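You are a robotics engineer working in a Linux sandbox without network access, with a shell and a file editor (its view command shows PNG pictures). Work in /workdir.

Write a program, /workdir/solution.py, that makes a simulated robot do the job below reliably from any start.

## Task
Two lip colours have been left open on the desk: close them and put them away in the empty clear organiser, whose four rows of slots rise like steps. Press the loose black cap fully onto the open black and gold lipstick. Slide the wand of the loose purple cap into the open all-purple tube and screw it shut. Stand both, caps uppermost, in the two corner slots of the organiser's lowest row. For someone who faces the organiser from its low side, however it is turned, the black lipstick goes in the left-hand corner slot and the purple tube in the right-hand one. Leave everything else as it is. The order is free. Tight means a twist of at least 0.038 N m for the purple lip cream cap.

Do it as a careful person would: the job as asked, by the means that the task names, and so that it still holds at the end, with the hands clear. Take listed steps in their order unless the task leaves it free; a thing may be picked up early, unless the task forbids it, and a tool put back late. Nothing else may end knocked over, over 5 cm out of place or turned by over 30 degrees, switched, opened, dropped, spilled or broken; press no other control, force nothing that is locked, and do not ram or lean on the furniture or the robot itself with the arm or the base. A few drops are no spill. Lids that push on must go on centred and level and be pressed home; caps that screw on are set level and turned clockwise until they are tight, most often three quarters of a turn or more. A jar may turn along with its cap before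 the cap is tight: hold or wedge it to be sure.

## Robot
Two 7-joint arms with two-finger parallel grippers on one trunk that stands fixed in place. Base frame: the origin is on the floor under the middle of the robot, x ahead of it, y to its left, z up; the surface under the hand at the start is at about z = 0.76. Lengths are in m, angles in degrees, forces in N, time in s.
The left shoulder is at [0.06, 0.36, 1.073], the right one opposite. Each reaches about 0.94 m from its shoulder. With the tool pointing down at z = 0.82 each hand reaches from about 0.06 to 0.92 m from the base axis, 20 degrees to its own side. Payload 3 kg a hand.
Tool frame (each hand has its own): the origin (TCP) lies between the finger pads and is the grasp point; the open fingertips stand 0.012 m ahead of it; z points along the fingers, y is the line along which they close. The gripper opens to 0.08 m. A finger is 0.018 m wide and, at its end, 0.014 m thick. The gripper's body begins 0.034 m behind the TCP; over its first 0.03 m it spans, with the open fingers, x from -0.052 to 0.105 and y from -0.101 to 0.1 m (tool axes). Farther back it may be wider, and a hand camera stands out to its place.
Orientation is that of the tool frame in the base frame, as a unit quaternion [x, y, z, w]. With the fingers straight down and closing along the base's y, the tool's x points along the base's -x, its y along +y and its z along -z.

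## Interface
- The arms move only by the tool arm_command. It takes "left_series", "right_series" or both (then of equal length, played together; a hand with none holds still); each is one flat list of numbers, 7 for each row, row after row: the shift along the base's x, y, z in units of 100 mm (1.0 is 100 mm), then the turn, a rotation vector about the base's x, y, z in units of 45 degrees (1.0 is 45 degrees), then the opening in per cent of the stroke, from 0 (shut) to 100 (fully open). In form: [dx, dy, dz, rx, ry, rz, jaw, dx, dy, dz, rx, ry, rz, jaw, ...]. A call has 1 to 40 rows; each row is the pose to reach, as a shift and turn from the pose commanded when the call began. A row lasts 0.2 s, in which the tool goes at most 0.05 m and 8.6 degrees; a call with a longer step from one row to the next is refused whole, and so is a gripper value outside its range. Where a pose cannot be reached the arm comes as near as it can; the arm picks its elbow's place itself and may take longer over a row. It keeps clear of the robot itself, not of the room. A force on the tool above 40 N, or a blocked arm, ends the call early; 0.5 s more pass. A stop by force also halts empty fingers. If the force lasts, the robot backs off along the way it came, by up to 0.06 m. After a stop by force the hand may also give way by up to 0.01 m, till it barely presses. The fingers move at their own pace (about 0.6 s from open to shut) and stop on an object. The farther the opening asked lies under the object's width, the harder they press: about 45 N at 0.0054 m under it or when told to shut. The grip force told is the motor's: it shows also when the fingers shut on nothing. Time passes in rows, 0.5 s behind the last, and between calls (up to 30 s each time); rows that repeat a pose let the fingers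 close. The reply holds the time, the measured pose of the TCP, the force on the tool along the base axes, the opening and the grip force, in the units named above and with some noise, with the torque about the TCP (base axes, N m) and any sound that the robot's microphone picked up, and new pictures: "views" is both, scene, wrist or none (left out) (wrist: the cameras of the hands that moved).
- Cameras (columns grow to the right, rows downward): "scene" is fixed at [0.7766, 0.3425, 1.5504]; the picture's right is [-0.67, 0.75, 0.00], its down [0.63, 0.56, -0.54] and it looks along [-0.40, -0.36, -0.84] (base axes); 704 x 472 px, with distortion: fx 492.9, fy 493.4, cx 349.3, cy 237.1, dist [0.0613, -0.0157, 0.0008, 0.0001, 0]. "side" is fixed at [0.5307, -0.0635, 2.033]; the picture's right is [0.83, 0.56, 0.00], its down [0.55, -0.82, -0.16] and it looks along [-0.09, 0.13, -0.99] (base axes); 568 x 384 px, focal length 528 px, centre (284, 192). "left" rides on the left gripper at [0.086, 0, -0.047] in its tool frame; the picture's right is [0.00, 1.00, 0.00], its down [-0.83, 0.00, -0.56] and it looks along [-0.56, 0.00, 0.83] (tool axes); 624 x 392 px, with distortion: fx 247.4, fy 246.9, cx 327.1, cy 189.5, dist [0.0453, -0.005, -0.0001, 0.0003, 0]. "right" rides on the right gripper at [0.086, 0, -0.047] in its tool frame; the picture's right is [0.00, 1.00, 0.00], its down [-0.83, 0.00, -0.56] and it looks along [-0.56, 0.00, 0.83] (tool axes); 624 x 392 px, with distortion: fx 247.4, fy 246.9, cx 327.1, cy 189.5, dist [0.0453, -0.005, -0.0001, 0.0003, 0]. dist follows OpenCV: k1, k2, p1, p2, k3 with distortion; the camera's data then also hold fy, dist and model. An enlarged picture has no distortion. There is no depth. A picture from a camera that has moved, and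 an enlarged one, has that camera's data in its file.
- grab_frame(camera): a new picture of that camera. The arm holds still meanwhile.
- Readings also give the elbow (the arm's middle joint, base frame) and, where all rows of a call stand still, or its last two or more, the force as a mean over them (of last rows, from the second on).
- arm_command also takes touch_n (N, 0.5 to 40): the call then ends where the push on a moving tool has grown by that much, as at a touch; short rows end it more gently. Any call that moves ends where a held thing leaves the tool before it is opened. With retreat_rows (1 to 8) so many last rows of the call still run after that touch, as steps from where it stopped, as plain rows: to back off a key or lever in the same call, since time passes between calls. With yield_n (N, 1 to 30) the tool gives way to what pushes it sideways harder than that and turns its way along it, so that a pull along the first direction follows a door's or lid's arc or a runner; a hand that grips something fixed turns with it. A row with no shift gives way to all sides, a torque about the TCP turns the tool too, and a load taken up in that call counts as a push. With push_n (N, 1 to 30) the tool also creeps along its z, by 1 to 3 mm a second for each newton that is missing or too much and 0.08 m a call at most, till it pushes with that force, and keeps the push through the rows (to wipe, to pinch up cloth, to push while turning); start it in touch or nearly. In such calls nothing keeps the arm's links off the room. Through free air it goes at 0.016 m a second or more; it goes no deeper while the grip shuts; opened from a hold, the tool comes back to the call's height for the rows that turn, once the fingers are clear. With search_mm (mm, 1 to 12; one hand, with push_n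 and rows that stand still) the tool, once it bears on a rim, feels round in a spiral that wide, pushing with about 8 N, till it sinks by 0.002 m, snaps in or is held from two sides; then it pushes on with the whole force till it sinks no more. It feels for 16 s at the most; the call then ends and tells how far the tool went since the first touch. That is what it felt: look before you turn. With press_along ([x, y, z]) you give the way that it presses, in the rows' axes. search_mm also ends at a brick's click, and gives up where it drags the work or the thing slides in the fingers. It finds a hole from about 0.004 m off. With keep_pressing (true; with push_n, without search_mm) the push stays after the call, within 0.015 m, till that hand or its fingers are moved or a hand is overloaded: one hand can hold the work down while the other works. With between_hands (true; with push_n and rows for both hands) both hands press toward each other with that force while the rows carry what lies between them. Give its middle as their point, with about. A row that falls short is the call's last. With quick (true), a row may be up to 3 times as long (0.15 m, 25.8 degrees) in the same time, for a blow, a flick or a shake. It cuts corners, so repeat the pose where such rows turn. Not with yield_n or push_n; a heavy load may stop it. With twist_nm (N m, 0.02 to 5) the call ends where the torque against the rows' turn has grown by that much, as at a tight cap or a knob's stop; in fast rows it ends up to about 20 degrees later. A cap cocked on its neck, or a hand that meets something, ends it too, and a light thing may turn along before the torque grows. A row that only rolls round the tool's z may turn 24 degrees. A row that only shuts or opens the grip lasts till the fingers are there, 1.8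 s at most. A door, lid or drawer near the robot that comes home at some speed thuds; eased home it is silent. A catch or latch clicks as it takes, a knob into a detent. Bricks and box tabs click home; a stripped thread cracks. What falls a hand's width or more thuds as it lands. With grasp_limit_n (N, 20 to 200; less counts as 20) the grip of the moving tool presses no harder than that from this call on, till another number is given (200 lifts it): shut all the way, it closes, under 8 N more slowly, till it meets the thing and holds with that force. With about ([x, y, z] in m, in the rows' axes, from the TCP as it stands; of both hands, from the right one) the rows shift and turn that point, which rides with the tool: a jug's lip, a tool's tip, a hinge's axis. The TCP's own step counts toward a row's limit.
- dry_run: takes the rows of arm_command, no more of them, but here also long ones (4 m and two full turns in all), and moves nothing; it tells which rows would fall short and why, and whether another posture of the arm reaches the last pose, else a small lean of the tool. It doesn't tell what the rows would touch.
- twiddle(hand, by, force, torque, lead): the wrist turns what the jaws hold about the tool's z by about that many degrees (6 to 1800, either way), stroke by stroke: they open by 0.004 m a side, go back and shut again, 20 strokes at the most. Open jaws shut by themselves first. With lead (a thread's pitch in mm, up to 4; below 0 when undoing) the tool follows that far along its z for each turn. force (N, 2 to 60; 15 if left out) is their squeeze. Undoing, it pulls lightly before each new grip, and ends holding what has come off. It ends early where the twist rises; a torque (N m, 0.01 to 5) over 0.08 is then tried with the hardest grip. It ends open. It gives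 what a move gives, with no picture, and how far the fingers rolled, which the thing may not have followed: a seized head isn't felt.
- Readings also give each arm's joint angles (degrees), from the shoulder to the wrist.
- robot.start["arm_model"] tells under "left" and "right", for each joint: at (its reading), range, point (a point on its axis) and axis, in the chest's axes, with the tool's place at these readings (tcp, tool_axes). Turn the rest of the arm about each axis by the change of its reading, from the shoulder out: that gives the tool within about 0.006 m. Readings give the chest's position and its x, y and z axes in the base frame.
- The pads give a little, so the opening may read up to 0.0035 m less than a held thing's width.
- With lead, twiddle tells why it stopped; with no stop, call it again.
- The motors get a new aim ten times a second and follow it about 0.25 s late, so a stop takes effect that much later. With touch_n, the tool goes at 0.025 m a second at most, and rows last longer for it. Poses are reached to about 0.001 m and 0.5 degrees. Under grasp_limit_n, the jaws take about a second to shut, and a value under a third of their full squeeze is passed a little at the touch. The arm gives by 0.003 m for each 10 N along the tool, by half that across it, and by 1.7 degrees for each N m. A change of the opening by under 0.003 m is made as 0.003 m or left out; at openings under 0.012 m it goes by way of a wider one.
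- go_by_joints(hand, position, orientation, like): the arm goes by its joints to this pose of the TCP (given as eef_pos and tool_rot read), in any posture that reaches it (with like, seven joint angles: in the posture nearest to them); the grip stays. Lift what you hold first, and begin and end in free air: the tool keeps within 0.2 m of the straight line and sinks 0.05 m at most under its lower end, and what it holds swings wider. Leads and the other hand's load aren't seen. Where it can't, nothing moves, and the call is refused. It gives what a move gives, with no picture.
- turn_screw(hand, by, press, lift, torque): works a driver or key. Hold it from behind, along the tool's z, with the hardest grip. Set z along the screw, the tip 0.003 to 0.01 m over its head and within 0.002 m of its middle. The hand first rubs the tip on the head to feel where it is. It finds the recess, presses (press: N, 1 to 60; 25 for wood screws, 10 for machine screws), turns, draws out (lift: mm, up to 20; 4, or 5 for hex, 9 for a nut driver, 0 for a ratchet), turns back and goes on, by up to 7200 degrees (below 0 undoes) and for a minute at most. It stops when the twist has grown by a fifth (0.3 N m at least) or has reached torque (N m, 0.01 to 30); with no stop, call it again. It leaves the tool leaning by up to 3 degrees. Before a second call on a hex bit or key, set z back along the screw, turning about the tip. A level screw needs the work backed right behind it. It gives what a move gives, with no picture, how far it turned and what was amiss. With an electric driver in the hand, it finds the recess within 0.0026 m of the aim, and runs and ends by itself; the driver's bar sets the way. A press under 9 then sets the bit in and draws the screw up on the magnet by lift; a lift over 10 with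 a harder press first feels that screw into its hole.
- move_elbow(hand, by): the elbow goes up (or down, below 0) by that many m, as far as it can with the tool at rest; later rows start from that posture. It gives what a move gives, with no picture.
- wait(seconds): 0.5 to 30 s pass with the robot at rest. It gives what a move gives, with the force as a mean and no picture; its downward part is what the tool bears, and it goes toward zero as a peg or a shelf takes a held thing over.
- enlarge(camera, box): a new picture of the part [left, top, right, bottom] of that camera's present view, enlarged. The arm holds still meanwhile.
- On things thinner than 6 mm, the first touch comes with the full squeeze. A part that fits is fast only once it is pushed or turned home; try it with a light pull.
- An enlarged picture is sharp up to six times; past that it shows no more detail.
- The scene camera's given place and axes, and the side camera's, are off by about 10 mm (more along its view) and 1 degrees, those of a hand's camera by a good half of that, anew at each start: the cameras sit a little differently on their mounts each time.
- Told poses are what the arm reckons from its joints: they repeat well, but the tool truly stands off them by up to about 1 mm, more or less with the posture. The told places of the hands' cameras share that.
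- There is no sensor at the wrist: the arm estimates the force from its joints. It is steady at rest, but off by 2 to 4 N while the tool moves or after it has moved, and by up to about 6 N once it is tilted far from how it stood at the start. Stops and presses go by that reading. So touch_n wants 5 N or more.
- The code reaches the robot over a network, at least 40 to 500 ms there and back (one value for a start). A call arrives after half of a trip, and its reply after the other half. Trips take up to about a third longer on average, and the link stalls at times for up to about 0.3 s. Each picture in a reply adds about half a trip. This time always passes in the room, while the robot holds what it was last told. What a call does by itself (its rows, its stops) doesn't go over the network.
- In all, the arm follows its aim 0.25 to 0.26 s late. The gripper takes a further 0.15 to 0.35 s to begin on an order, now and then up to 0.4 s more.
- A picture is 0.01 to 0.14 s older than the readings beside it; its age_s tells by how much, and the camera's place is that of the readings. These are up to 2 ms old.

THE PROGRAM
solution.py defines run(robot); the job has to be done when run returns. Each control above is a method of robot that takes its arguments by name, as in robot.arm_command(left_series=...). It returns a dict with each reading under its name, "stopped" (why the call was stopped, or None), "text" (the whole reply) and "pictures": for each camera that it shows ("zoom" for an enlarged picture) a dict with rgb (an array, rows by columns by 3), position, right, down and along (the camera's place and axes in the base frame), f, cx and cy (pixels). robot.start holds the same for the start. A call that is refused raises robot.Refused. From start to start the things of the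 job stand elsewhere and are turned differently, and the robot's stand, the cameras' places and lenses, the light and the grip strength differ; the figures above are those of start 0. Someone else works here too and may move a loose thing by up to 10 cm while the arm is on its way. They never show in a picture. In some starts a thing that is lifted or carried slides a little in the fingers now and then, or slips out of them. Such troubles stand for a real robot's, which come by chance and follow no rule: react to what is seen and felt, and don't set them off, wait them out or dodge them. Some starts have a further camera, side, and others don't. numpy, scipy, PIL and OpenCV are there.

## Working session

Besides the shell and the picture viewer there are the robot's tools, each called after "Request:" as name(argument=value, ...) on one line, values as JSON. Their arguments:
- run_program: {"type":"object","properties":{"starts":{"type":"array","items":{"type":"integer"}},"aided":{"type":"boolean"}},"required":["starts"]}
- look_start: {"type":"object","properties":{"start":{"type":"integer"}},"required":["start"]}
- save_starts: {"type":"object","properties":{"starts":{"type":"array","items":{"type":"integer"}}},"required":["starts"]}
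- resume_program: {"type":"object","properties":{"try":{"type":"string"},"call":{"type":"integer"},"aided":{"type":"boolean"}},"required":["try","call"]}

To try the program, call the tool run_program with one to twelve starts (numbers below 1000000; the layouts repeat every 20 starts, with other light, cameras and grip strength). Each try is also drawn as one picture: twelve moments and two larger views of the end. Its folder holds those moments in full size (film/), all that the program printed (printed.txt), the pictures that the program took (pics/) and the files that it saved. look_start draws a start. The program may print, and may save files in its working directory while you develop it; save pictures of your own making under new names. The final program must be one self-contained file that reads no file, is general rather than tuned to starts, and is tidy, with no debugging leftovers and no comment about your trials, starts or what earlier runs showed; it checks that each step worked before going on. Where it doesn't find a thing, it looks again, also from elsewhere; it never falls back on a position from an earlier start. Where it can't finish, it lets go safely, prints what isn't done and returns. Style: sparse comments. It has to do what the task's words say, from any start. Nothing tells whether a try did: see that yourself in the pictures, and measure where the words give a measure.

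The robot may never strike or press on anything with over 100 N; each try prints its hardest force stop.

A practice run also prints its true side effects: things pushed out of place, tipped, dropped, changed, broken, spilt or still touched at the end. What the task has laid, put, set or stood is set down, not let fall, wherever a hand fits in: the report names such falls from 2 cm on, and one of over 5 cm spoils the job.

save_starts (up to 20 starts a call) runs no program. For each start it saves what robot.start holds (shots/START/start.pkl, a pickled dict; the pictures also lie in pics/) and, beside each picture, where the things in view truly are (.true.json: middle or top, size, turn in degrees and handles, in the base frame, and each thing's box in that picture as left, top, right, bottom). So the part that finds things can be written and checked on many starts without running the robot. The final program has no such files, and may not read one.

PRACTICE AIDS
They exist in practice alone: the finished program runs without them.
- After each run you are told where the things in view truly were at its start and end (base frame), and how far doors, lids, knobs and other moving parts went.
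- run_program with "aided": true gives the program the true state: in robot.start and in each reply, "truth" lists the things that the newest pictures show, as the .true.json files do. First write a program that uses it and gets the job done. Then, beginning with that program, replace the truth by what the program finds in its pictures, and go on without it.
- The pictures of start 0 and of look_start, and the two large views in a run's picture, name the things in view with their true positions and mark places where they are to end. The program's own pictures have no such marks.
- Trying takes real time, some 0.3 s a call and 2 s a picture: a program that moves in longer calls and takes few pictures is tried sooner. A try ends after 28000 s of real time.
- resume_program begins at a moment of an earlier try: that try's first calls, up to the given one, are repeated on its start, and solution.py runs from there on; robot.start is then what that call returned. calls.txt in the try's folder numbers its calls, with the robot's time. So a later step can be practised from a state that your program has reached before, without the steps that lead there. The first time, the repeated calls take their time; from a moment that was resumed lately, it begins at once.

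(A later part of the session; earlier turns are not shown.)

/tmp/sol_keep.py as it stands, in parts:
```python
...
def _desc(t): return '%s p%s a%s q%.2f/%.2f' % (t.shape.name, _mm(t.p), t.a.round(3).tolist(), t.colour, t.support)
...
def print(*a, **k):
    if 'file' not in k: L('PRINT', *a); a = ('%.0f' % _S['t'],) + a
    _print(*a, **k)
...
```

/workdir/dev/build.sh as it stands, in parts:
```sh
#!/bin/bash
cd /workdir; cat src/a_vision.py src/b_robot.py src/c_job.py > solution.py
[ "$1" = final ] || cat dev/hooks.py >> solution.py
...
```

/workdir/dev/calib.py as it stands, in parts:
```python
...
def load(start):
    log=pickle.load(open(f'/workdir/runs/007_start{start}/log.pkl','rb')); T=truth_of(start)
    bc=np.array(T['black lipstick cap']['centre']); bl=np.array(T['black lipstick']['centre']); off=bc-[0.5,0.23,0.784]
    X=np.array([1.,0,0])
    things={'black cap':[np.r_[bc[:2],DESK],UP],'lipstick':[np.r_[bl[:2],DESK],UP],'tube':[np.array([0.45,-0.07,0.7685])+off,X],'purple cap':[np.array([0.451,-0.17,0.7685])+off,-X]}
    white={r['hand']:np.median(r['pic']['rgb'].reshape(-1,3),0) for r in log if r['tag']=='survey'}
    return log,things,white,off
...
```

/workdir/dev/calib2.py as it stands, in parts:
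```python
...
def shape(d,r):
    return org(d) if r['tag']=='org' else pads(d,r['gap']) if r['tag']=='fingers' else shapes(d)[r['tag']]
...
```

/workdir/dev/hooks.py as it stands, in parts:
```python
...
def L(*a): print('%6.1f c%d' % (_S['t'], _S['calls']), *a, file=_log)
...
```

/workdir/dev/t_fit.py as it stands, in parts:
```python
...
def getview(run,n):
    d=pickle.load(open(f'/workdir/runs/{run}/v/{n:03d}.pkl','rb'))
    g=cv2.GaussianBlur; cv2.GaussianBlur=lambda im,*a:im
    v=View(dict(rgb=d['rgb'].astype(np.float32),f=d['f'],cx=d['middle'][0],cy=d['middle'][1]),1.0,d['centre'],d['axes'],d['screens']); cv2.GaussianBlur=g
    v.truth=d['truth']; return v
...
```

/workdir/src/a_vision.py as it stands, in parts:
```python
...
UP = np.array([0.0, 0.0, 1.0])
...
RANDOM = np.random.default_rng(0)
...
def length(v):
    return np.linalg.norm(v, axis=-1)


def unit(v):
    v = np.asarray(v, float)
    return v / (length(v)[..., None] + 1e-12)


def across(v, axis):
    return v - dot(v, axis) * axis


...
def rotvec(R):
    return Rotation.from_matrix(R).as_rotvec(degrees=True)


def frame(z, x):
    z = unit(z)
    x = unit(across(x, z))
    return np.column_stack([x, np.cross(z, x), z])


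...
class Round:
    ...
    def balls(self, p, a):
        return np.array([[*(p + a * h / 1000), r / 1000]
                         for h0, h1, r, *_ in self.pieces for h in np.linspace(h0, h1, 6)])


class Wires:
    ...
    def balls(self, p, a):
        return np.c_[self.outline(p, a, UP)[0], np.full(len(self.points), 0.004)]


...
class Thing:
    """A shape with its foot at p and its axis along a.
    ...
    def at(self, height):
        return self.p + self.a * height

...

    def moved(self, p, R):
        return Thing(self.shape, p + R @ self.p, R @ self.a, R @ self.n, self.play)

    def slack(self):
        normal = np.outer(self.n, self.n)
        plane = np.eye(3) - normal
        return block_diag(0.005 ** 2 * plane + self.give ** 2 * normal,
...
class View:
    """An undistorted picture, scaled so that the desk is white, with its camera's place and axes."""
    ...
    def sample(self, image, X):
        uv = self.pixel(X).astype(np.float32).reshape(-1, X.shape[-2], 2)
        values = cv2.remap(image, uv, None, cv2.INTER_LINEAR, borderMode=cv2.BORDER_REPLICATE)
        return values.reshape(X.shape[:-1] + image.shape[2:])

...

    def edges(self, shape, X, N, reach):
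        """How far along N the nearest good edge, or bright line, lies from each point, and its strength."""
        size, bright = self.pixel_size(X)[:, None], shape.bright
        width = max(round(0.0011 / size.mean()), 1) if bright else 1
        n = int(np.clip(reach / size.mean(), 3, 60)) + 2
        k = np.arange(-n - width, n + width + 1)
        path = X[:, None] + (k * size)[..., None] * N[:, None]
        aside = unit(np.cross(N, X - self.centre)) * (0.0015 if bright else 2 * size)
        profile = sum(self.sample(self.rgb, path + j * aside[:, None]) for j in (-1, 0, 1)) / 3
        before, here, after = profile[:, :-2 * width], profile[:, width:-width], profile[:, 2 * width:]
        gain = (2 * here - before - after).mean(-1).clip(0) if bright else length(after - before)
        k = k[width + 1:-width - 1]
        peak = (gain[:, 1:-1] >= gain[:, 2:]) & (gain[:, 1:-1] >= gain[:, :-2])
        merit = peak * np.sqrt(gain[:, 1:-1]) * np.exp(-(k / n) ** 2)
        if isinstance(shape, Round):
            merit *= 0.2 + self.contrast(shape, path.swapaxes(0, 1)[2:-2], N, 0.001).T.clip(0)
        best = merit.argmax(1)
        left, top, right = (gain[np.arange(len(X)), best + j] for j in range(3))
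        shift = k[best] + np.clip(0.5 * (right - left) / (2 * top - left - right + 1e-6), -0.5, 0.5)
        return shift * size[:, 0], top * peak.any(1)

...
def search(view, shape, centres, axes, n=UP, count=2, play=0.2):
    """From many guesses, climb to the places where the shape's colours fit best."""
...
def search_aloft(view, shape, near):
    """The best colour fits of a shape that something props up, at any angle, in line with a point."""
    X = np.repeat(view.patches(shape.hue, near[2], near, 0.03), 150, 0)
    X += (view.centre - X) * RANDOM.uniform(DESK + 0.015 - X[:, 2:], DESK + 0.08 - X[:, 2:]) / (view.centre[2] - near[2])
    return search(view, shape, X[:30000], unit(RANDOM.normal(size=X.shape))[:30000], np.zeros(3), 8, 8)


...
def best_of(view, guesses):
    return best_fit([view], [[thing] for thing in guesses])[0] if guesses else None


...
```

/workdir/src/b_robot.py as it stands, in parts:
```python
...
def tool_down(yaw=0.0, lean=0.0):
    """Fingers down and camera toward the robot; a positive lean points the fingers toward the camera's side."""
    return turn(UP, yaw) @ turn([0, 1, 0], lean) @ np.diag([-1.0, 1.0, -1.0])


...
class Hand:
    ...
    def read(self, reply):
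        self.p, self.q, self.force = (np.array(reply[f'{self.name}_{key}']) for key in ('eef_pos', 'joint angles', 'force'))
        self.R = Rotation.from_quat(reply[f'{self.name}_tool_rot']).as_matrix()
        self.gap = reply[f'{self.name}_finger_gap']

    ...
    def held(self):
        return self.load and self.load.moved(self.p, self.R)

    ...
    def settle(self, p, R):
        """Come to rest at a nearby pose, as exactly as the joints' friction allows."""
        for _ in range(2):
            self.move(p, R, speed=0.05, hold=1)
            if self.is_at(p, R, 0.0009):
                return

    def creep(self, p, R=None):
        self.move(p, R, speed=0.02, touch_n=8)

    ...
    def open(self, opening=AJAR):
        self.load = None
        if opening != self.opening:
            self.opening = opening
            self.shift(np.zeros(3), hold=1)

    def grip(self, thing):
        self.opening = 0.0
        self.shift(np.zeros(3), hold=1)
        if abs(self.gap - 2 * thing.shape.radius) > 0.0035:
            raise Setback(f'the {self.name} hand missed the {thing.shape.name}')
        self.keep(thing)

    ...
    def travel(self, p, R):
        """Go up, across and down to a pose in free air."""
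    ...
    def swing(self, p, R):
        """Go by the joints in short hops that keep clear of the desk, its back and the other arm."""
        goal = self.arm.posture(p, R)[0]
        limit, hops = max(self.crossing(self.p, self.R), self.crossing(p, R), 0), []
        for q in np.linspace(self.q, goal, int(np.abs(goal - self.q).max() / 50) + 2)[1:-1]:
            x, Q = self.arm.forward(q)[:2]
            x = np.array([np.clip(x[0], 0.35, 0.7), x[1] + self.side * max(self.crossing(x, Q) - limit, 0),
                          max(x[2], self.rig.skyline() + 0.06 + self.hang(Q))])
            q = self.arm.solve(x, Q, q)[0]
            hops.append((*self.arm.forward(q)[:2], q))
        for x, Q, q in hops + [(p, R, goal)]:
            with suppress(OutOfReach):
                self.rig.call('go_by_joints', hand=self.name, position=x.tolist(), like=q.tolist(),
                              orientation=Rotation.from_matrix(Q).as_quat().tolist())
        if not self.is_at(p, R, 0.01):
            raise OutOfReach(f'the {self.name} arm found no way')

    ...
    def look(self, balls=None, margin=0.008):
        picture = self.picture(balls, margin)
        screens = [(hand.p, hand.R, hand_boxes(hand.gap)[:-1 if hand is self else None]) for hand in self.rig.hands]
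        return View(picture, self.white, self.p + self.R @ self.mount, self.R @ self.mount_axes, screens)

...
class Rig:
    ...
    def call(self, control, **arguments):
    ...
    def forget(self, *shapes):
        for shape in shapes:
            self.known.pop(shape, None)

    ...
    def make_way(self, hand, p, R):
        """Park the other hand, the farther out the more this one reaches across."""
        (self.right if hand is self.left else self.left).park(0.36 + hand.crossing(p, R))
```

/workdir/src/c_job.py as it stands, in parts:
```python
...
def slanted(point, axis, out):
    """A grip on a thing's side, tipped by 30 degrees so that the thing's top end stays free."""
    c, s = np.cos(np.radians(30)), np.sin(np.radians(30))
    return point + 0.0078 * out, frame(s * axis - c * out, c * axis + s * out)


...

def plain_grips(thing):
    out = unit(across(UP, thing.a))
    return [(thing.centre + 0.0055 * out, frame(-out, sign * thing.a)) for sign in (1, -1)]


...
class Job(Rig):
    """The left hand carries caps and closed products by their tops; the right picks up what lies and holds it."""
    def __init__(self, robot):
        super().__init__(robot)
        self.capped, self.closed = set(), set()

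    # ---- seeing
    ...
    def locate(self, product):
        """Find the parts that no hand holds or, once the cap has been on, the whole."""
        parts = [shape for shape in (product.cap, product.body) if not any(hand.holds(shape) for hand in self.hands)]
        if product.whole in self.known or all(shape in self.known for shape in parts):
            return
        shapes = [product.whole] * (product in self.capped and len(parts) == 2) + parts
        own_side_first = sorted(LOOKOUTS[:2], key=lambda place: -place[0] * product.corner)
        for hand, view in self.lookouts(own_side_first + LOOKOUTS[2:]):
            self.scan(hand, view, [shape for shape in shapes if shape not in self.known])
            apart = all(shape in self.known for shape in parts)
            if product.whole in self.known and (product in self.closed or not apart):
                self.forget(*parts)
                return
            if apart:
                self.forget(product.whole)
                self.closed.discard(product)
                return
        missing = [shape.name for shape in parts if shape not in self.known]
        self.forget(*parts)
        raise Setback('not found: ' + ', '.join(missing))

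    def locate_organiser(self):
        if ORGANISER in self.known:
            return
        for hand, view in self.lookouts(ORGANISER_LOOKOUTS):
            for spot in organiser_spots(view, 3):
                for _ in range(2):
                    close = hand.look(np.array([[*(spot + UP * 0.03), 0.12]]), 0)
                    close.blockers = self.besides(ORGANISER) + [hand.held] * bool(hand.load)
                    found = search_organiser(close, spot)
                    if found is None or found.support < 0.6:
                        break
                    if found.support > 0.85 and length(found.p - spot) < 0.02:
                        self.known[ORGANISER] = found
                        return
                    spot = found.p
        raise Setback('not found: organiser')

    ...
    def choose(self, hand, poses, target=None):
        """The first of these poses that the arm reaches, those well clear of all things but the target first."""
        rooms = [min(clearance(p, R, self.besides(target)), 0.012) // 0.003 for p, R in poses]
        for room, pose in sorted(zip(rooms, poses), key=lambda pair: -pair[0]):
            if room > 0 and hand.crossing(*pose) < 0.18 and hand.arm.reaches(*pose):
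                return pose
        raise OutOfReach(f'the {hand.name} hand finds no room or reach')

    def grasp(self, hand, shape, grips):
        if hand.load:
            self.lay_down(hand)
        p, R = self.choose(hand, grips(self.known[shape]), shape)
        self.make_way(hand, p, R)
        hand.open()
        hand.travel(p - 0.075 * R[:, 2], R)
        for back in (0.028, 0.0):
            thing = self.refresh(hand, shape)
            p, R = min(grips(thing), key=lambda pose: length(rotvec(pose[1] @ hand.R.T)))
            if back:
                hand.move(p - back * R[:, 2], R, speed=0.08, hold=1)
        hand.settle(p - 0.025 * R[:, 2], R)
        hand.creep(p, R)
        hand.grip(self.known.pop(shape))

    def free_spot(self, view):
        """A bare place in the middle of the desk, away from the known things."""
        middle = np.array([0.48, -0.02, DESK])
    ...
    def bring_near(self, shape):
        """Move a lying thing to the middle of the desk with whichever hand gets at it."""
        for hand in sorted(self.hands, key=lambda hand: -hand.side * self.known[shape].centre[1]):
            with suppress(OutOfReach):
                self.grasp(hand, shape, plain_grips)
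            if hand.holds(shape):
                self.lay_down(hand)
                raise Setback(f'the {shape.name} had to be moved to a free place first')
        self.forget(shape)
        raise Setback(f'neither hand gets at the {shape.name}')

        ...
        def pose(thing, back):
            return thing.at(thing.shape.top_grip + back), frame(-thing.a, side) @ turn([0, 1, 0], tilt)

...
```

View /workdir/pics/a.png

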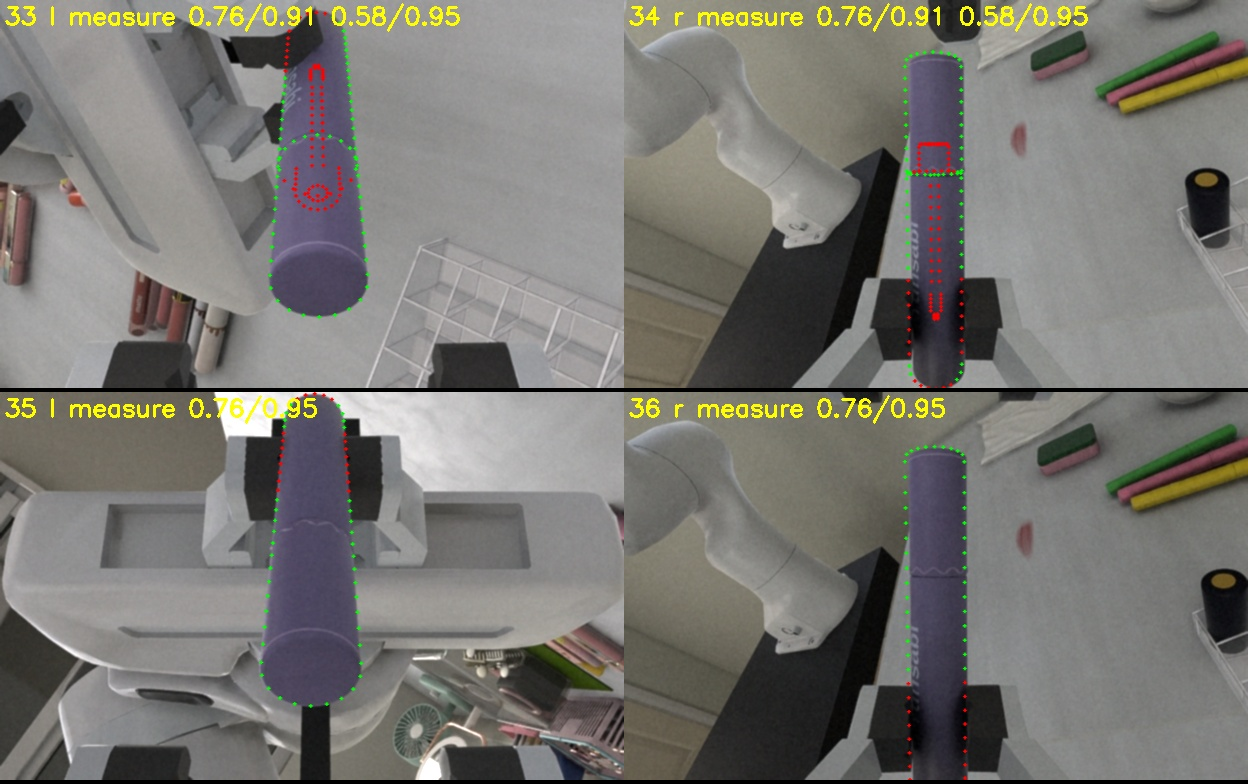

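```bash
cd /workdir; grep -n "look\|best closed\|truth black" runs/023_start0/dev.log | awk '/c1[45][0-9]|c16[0-9]|c17[0-9]/' | cut -c1-170 | head -40; cat > dev/t_v.py <<'E'
exec(open('/workdir/dev/t_fit.py').read().split("if __name__")[0])
ims=[]
for a in sys.argv[1:]:
    run,n=a.split(':'); v=getview(run,int(n)); ims.append(np.clip(v.rgb[...,::-1].clip(0)**0.55*230,0,255).astype(np.uint8))
while len(ims)%2: ims.append(ims[0]*0)
cv2.imwrite('/workdir/pics/a.png',np.vstack([np.hstack(ims[i:i+2]) for i in range(0,len(ims),2)]))
E
```

```text
237: 199.5 c164    . 2 l [627.6 189.5 966.5] g 0.0797 Fl [-1.0, 1.4, -2.3] Fr [-1.0, -0.5, 1.2] j7 11.3 _fcall<open<lookouts<locate
238: 201.3 c165    . 5 l [ 520.7  199.6 1019.8] g 0.0797 Fl [0.0, 0.9, -0.7] Fr [-0.2, 0.2, 0.6] j7 9.0 _fcall<move<travel<lookouts<locate
239: 202.3 c166    . 2 l [ 519.6  200.6 1019.9] g 0.0797 Fl [-0.8, 1.0, -1.3] Fr [0.3, 0.1, 0.1] j7 9.0 _fcall<move<travel<lookouts<locate
240: 202.3 c167   truth black lipstick ([0.615, 0.234, 0.773], 72.0, 0)
241: 202.3 c167   truth black lipstick cap ([0.615, 0.234, 0.805], -83.0, 0)
242: 202.3 c167 look 28 l lookouts
243: 202.3 c168 look 29 l scan
244: 202.3 c168   best closed lipstick p[617.6 234.5 759.8] a[-0.004, -0.0, 1.0] q0.97/0.97 others 0.94 0.03 0.06 0.09 0.16 0.12
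245: 202.3 c169 look 30 l scan
247: 202.3 c170 look 31 l scan
249: 202.3 c171 look 32 l scan
251: 202.3 c172 look 33 l scan
253: 202.3 c173 look 34 l scan
255: 202.3 c174 look 35 l scan
261: 212.9 c178 look 36 l refresh
262: 212.9 c178   best closed lipstick p[615.9 234.3 759.9] a[-0.006, -0.0, 1.0] q0.99/1.00 others 0.99 0.99 0.00
```

```bash
cd /workdir; python3 dev/t_v.py 023_start0:29 023_start0:36 022_start13:15 022_start13:41
```

```text
(no output)
```

View /workdir/pics/a.png

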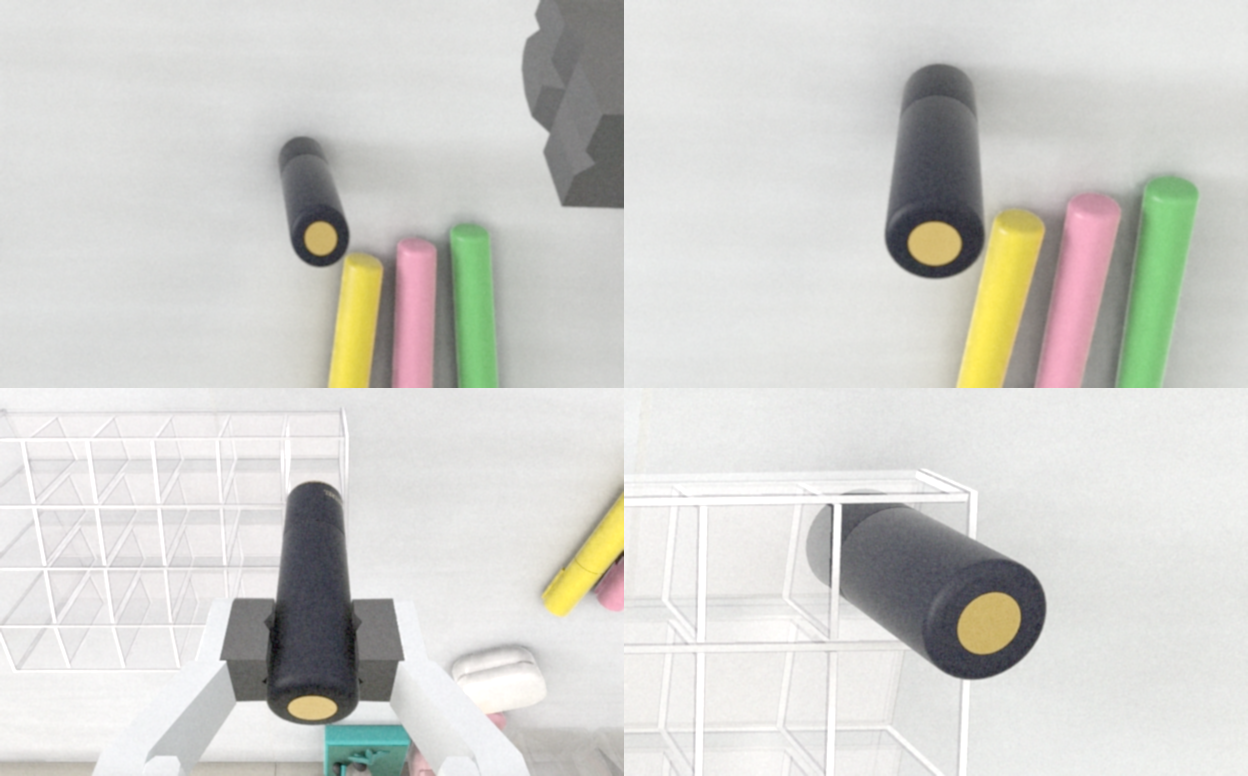

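```bash
cd /workdir; for d in runs/022_start* runs/023_start*; do echo -n "$(basename $d): "; grep "go_by_joints" $d/dev.log | awk '{printf "%s@%s ", $5, $1}' | cut -c1-200; echo; done; awk '/>> present open tube/{n++} n==1' runs/022_start13/dev.log | grep "   \. \|best" | head -22 | sed -e 's/Fl.*j7/j7/' | cut -c1-150; python3 - <<'E'
import pickle
s=pickle.load(open('/workdir/shots/0/start.pkl','rb')); print(s['arm_model']['right']['range'])
E
```

```text
022_start12: r@149.3 r@151.0 r@152.8 r@154.6 r@169.8 r@171.7 r@173.8 r@175.7 

022_start13: 
022_start14: r@154.2 r@156.1 r@157.9 r@159.8 r@176.7 r@178.7 r@180.9 r@182.9 

022_start15: r@191.2 r@193.3 r@195.3 r@197.3 r@215.8 r@217.9 r@220.3 r@222.4 

022_start16: r@180.1 r@182.1 r@184.1 r@186.1 r@203.8 r@205.9 r@208.3 r@210.4 

022_start17: 
022_start18: r@166.3 r@168.3 r@170.3 

022_start19: r@141.2 r@142.9 r@144.6 r@146.3 r@162.0 r@163.8 r@165.5 r@167.4 r@169.2 r@190.2 r@192.1 r@193.9 

023_start0: r@298.7 r@300.5 r@302.4 r@304.2 

023_start2: r@149.8 r@151.6 r@153.5 r@155.4 r@171.6 r@173.7 r@175.8 r@177.9 r@214.6 r@216.2 r@218.0 

023_start3: r@177.1 r@178.8 r@180.5 r@295.1 r@297.0 r@298.9 r@300.7 r@317.0 r@319.0 r@321.4 

023_start4: r@244.3 r@246.5 r@248.6 r@250.7 r@270.8 r@273.1 r@275.5 r@277.9 

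023_start5: l@54.8 l@56.7 l@58.5 l@60.4 l@81.2 l@83.1 l@85.0 l@86.9 l@93.7 l@95.6 l@97.5 l@99.3 l@111.4 l@113.1 l@114.8 l@116.5 l@118.2 r@330.5 r@332.2 r@333.9 r@335.6 r@344.1 r@346.0 r@368.6 r@370.6 

023_start7: r@219.0 r@220.8 r@222.6 r@224.4 r@257.7 r@259.6 r@261.5 

 131.8 c131    . 12 l [480.1 330.  950.5] g 0.0159 j7 2.8 move<travel<park<make_way<grasp
 132.7 c132    . 2 l [480.1 330.2 949.8] g 0.0159 j7 3.2 move<travel<park<make_way<grasp
 137.1 c133    . 12 r [386.  -69.9 922.7] g 0.0357 j7 92.7 move<travel<grasp<present
 138.7 c134    . 5 r [387.  -71.1 840.9] g 0.0357 j7 96.4 move<travel<grasp<present
 138.7 c135   best open tube p[399.6 -70.  768. ] a[1.0, -0.001, -0.002] q0.80/0.88 others 0.70 0.70
 140.3 c136    . 4 r [407.7 -70.  799.9] g 0.0357 j7 97.2 move<grasp<present
 140.3 c137   best open tube p[399.8 -70.2 768.2] a[1.0, -0.0, -0.005] q0.81/0.85 others 0.67 0.69 0.05
 141.5 c138    . 2 r [409.7 -69.9 797.8] g 0.0357 j7 97.4 move<settle<grasp<present
 143.5 c139    . 7 r [421.1 -70.  776.3] g 0.0357 j7 97.8 move<creep<grasp<present
 145.1 c140    . 2 r [421.1 -70.  776.3] g 0.0157 j7 97.8 grip<grasp<present
 145.8 c141    . 1 l [479.9 353.7 949.7] g 0.0159 j7 0.5 move<travel<park<make_way<present
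 146.8 c142    . 2 l [479.8 353.7 949.7] g 0.0159 j7 0.8 move<travel<park<make_way<present
 148.2 c143    . 4 r [421.1 -70.4 922.6] g 0.0157 j7 87.7 move<travel<present
 151.2 c144    . 12 r [492.7  -5.5 944.7] g 0.0157 j7 67.8 move<travel<present
 152.2 c145    . 2 r [493.5  -5.6 943.8] g 0.0157 j7 67.3 move<travel<present
 152.2 c146   best open tube p[482.6 -14.1 926.4] a[0.372, 0.682, 0.63] q0.80/0.98 others 0.79 0.79
 154.4 c147    . 7 l [ 547.6  105.9 1037.5] g 0.0159 j7 7.0 move<travel<join
 155.4 c148    . 2 l [ 547.8  106.2 1037.4] g 0.0159 j7 7.1 move<travel<join
 155.4 c149   best purple cap p[ 536.5   84.6 1017.4] a[0.395, 0.687, 0.61] q0.99/0.83 others 0.80 0.82 0.08
 156.8 c150    . 3 l [ 540.7   94.4 1026.6] g 0.0159 j7 7.1 move<settle<line_up<enter
 156.8 c152   best purple cap p[ 530.3   73.3 1006. ] a[0.348, 0.679, 0.647] q0.84/0.85 open tube p[481.7 -14.6 926.7] a[0.385, 0.66, 0.646] q0.82/0.9
 158.6 c153    . 2 l [ 541.8   89.9 1029.6] g 0.0159 j7 8.5 move<settle<line_up<enter
[[-164.0, 164.0], [-99.0, 99.0], [-164.0, 164.0], [6.0, 174.0], [-164.0, 164.0], [-33.0, 179.0], [-209.0, 119.0]]
```

```bash
cd /workdir; for r in 021_start6 022_start18 022_start19 023_start3 023_start5 023_start7 023_start0 023_start2; do echo == $r; grep "slipped\|not where\|INJECT\|truth purple lip cream\|truth black lipstick" runs/$r/dev.log | awk '/PRINT/{print; n=2; next} n>0{print; n--}' | cut -c1-130; done
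```

```text
== 021_start6
 159.1 c137 PRINT purple lip cream: the purple cap slipped out of the left hand
 174.8 c147   truth purple lip cream cap ([0.488, 0.284, 0.769], -86.0, 90)
 203.7 c172   truth purple lip cream cap ([0.57, 0.02, 1.006], -37.0, 65)
 297.4 c239 PRINT purple lip cream: the open tube slipped out of the right hand
 307.0 c245   truth purple lip cream ([0.379, 0.028, 0.769], -154.0, 90)
 307.0 c245   truth purple lip cream cap ([0.48, 0.354, 0.911], 16.0, 1)
== 022_start18
 158.3 c146 PRINT purple lip cream: the open tube slipped out of the right hand
 171.5 c155   truth purple lip cream ([0.54, -0.07, 0.769], -56.0, 90)
 171.5 c155   truth purple lip cream cap ([0.48, 0.355, 0.913], -80.0, 1)
== 022_start19
 149.9 c148 PRINT purple lip cream: the open tube is not where it was
 180.0 c167   truth purple lip cream cap ([0.48, 0.477, 0.912], -93.0, 0)
 195.0 c179   truth purple lip cream ([0.495, 0.01, 0.949], -72.0, 51)
== 023_start3
 104.4 c105 PRINT INJECT move purple cap [-0.03 -0.05  0.  ]
 113.6 c111 PRINT purple lip cream: the purple cap is not where it was
 141.9 c131 PRINT purple lip cream: the purple cap slipped out of the right hand
 151.7 c137   truth purple lip cream cap ([0.465, -0.074, 0.769], -170.0, 90)
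 165.4 c147 PRINT INJECT drop purple cap [ 0.46 -0.05  0.77]
 169.0 c149 PRINT purple lip cream: the purple cap slipped out of the right hand
 181.8 c158   truth purple lip cream cap ([0.478, -0.076, 0.769], -170.0, 90)
 201.1 c172   truth purple lip cream cap ([0.569, -0.059, 1.006], -59.0, 64)
 236.3 c202 PRINT INJECT drop purple cap [0.46 0.04 0.78]
 239.4 c204 PRINT purple lip cream: the purple cap slipped out of the right hand
 249.0 c210   truth purple lip cream cap ([0.468, 0.045, 0.769], -91.0, 90)
 270.5 c226   truth purple lip cream cap ([0.486, -0.006, 0.935], -70.0, 51)
 321.4 c259 PRINT purple lip cream: the open tube slipped out of the right hand
 329.8 c265   truth purple lip cream ([0.464, -0.052, 0.769], 44.0, 90)
 329.8 c265   truth purple lip cream cap ([0.479, 0.355, 0.913], -2.0, 1)
== 023_start5
  39.0 c39 PRINT INJECT drop black cap [0.5  0.28 0.8 ]
  42.2 c41 PRINT black lipstick: the black cap slipped out of the left hand
  49.4 c47   truth black lipstick cap ([0.535, 0.276, 0.77], -97.0, 90)
  71.2 c64 PRINT INJECT drop black cap [0.53 0.28 0.86]
  73.8 c66 PRINT black lipstick: the black cap slipped out of the left hand
  88.1 c76   truth black lipstick cap ([0.536, 0.276, 0.77], -97.0, 90)
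 119.3 c100   truth black lipstick cap ([0.54, 0.02, 1.013], 93.0, 67)
 136.3 c116 PRINT INJECT move black cap [-0.03  0.04  0.  ]
 147.4 c122   truth black lipstick cap ([0.464, 0.094, 0.77], 90.0, 90)
 147.4 c122 PRINT black lipstick: the black cap is not where it was
 177.3 c142 PRINT black lipstick: the black cap slipped out of the right hand
 188.0 c149   truth purple lip cream ([0.487, 0.03, 0.769], -90.0, 90)
 197.1 c155   truth black lipstick cap ([0.625, -0.108, 0.77], 145.0, 90)
 337.5 c280 PRINT purple lip cream: the open tube is not where it was
 358.1 c294   truth purple lip cream cap ([0.48, 0.391, 0.912], -100.0, 0)
 370.6 c303 PRINT purple lip cream: the open tube slipped out of the right hand
 378.1 c309   truth purple lip cream ([0.452, 0.011, 0.769], -58.0, 90)
 385.5 c316   truth purple lip cream cap ([0.48, 0.433, 0.912], -100.0, 0)
== 023_start7
  27.1 c30 PRINT INJECT move black cap [-0.03 -0.02  0.  ]
  36.7 c36 PRINT black lipstick: the black cap is not where it was
  59.7 c55   truth black lipstick cap ([0.496, 0.061, 0.861], -90.0, 0)
  62.4 c59   truth black lipstick cap ([0.495, 0.061, 0.861], -90.0, 0)
  85.4 c84 PRINT INJECT drop closed lipstick [0.49 0.06 0.82]
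  88.3 c86 PRINT black lipstick: the closed lipstick slipped out of the left hand
  96.4 c92   truth black lipstick ([0.493, 0.062, 0.773], 17.0, 0)
  96.4 c92   truth black lipstick cap ([0.493, 0.062, 0.805], -90.0, 0)
 112.7 c108 PRINT INJECT drop closed lipstick [0.49 0.06 0.82]
 115.8 c110 PRINT black lipstick: the closed lipstick slipped out of the left hand
 124.0 c116   truth black lipstick ([0.492, 0.061, 0.773], 17.0, 0)
 124.0 c116   truth black lipstick cap ([0.492, 0.061, 0.805], -90.0, 0)
 226.5 c201 PRINT purple lip cream: the open tube is not where it was
 236.7 c206   truth purple lip cream ([0.496, 0.02, 0.769], 15.0, 90)
 236.7 c206   truth purple lip cream cap ([0.48, 0.33, 0.912], -88.0, 1)
== 023_start0
  28.2 c30 PRINT INJECT move black cap [-0.03  0.01  0.  ]
  39.0 c36 PRINT black lipstick: the black cap is not where it was
  59.6 c52 PRINT INJECT drop black cap [0.5  0.23 0.89]
  62.6 c54 PRINT black lipstick: the black cap slipped out of the left hand
  70.7 c60   truth black lipstick cap ([0.503, 0.229, 0.77], -59.0, 90)
  90.2 c76   truth black lipstick cap ([0.547, 0.02, 1.015], -101.0, 65)
 191.4 c159 PRINT INJECT drop closed lipstick [0.6  0.29 0.91]
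 194.5 c161 PRINT black lipstick: the closed lipstick slipped out of the left hand
 202.3 c167   truth black lipstick ([0.615, 0.234, 0.773], 72.0, 0)
 202.3 c167   truth black lipstick cap ([0.615, 0.234, 0.805], -83.0, 0)
 308.1 c254 PRINT purple lip cream: the open tube is not where it was
 341.2 c277   truth purple lip cream ([0.495, 0.011, 0.949], -27.0, 50)
 341.2 c277   truth purple lip cream cap ([0.479, 0.354, 0.911], -92.0, 1)
== 023_start2
  52.9 c45 PRINT black lipstick: the black cap slipped out of the left hand
  61.0 c51   truth black lipstick cap ([0.623, 0.181, 0.77], -5.0, 90)
  61.0 c52 PRINT INJECT move black cap [-0.07  0.    0.  ]
  88.8 c73 PRINT INJECT drop purple cap [ 0.5  -0.12  0.92]
  93.2 c75 PRINT purple lip cream: the purple cap slipped out of the right hand
 101.9 c81   truth purple lip cream cap ([0.692, -0.205, 0.769], -147.0, 90)
 122.7 c97   truth purple lip cream cap ([0.487, -0.006, 0.934], -64.0, 49)
 177.9 c132 PRINT INJECT drop open tube [ 0.49 -0.01  0.98]
 181.3 c134 PRINT purple lip cream: the open tube slipped out of the right hand
 191.4 c140   truth purple lip cream ([0.448, 0.088, 0.769], 157.0, 90)
 191.4 c140   truth purple lip cream cap ([0.479, 0.354, 0.91], 0.0, 1)
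```

```bash
cd /workdir; python3 - <<'E'
p='src/a_vision.py'; s=open(p).read()
s=s.replace("""    return search(view, shape, X[:30000], unit(RANDOM.normal(size=X.shape))[:30000], np.zeros(3), 8, 8)
""","""    found = search(view, shape, X[:30000], unit(RANDOM.normal(size=X.shape))[:30000], np.zeros(3), 10, 8)
    return [thing for thing in found if thing.a[2] > -0.7]
""")
s=s.replace("""    def moved(self, p, R):
        return Thing(self.shape, p + R @ self.p, R @ self.a, R @ self.n, self.play)
""","""    def moved(self, p, R):
        return Thing(self.shape, p + R @ self.p, R @ self.a, R @ self.n, self.play)

    def reversed(self):
        return Thing(self.shape, self.at(self.shape.top), -self.a, self.n, self.play)
""")
s=s.replace("""    def edges(self, shape, X, N, reach):""","""    def seam(self, thing, height):
        \"\"\"The strength of the best line that runs round a thing near this height.\"\"\"
        out, angle = unit(across(self.centre - thing.at(height), thing.a)), np.linspace(-1.1, 1.1, 25)[:, None]
        ring = thing.shape.radius * (np.cos(angle) * out + np.sin(angle) * np.cross(thing.a, out))
        rgb = self.sample(self.rgb, thing.at(height + np.arange(-0.003, 0.0031, 0.0002)[:, None, None]) + ring)
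        return length(np.median(rgb[3:] - rgb[:-3], axis=1)).max()

    def edges(self, shape, X, N, reach):""")
open(p,'w').write(s)

p='src/b_robot.py'; s=open(p).read()
s=s.replace("np.clip(x[0], 0.35, 0.7)","np.clip(x[0], 0.47, 0.7)")
open(p,'w').write(s)

p='src/c_job.py'; s=open(p).read()
s=s.replace("""def plain_grips(thing):
    out = unit(across(UP, thing.a))
    return [(thing.centre + 0.0055 * out, frame(-out, sign * thing.a)) for sign in (1, -1)]
""","""def any_grips(thing):
    \"\"\"Grips on a lying thing: upright or slanted, either way round, from its middle out to its ends.\"\"\"
    out, middle = unit(across(UP, thing.a)), thing.shape.middle
    points = [thing.at(middle + share * (middle - 0.006)) for share in (0, 0.5, -0.5, 1, -1)]
    return ([(point + 0.0055 * out, frame(-out, sign * thing.a)) for point in points for sign in (1, -1)]
            + [slanted(point, sign * thing.a, out) for point in points for sign in (1, -1)])
""")
s=s.replace("plain_grips)","any_grips)")
s=s.replace("""            p, R = min(grips(thing), key=lambda pose: length(rotvec(pose[1] @ hand.R.T)))
""","""            p, R = min(grips(thing), key=lambda pose: length(rotvec(pose[1] @ R.T)) + 100 * length(pose[0] - p))
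""")
s=s.replace("""        hand.settle(p - 0.025 * R[:, 2], R)
        hand.creep(p, R)
        hand.grip(self.known.pop(shape))
""","""        hand.settle(p - 0.025 * R[:, 2], R)
        self.blocked.append(p)
        hand.creep(p, R)
        self.blocked.pop()
        hand.grip(self.known.pop(shape))
""")
s=s.replace("""        self.capped, self.closed = set(), set()
""","""        self.capped, self.closed, self.blocked = set(), set(), []
""")
s=s.replace("""        p, R = self.choose(hand, grips(self.known[shape]), shape)
        self.make_way""","""        untried = [pose for pose in grips(self.known[shape]) if sum(length(pose[0] - p) < 0.003 for p in self.blocked) < 2]
        p, R = self.choose(hand, untried, shape)
        self.make_way""")
s=s.replace("""            if product.whole in self.known and (product in self.closed or not apart):
                self.forget(*parts)
                return
""","""            if product.whole in self.known and (product in self.closed or not apart):
                self.forget(*parts)
                self.tell_ends(hand, product)
                return
""")
s=s.replace("""    def locate_organiser(self):""","""    def tell_ends(self, hand, product):
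        \"\"\"Find from the seam which end of a closed product that has fallen over is the cap.\"\"\"
        whole = self.known[product.whole]
        if not whole.stands:
            view = hand.look(whole.balls(), 0.004)
            whole = best_of(view, [whole])
            self.known[product.whole] = max((whole, whole.reversed()), key=lambda thing: view.seam(thing, product.seat))

    def locate_organiser(self):""")
open(p,'w').write(s)
E
cat > dev/faults2.py <<'E'


# ======== injected faults (dev only): closed products fall over
_G = {}
_put0 = Job.put_away
def _fput(self, product):
    if _G.get(product.name, 0) < 1:
        _G[product.name] = _G.get(product.name, 0) + 1
        rng = np.random.default_rng(int(abs(self.robot.start['left_eef_pos'][0]) * 1e4) + len(_G))
        left = self.left; p = np.array([rng.uniform(0.48, 0.54), rng.uniform(0.0, 0.15), 0.89]); R = tool_down(rng.uniform(-150, 30), rng.choice([-35, 35]))
        self.make_way(left, p, R); left.travel(p, R)
        print('INJECT drop', product.name, left.held.a.round(2))
        self.robot.arm_command(left_series=[0, 0, 0, 0, 0, 0, 45] * 5)
        self.call('arm_command', left_series=[0, 0, 0, 0, 0, 0, 0] * 4)
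    return _put0(self, product)
Job.put_away = _fput
_seam0 = View.seam
def _fseam(self, thing, height):
    s = _seam0(self, thing, height); L('  seam', _desc(thing), '%.4f' % s); return s
View.seam = _fseam
E
dev/build.sh dev dev/faults2.py
```

```text
 1415  8240 67744 solution.py
```

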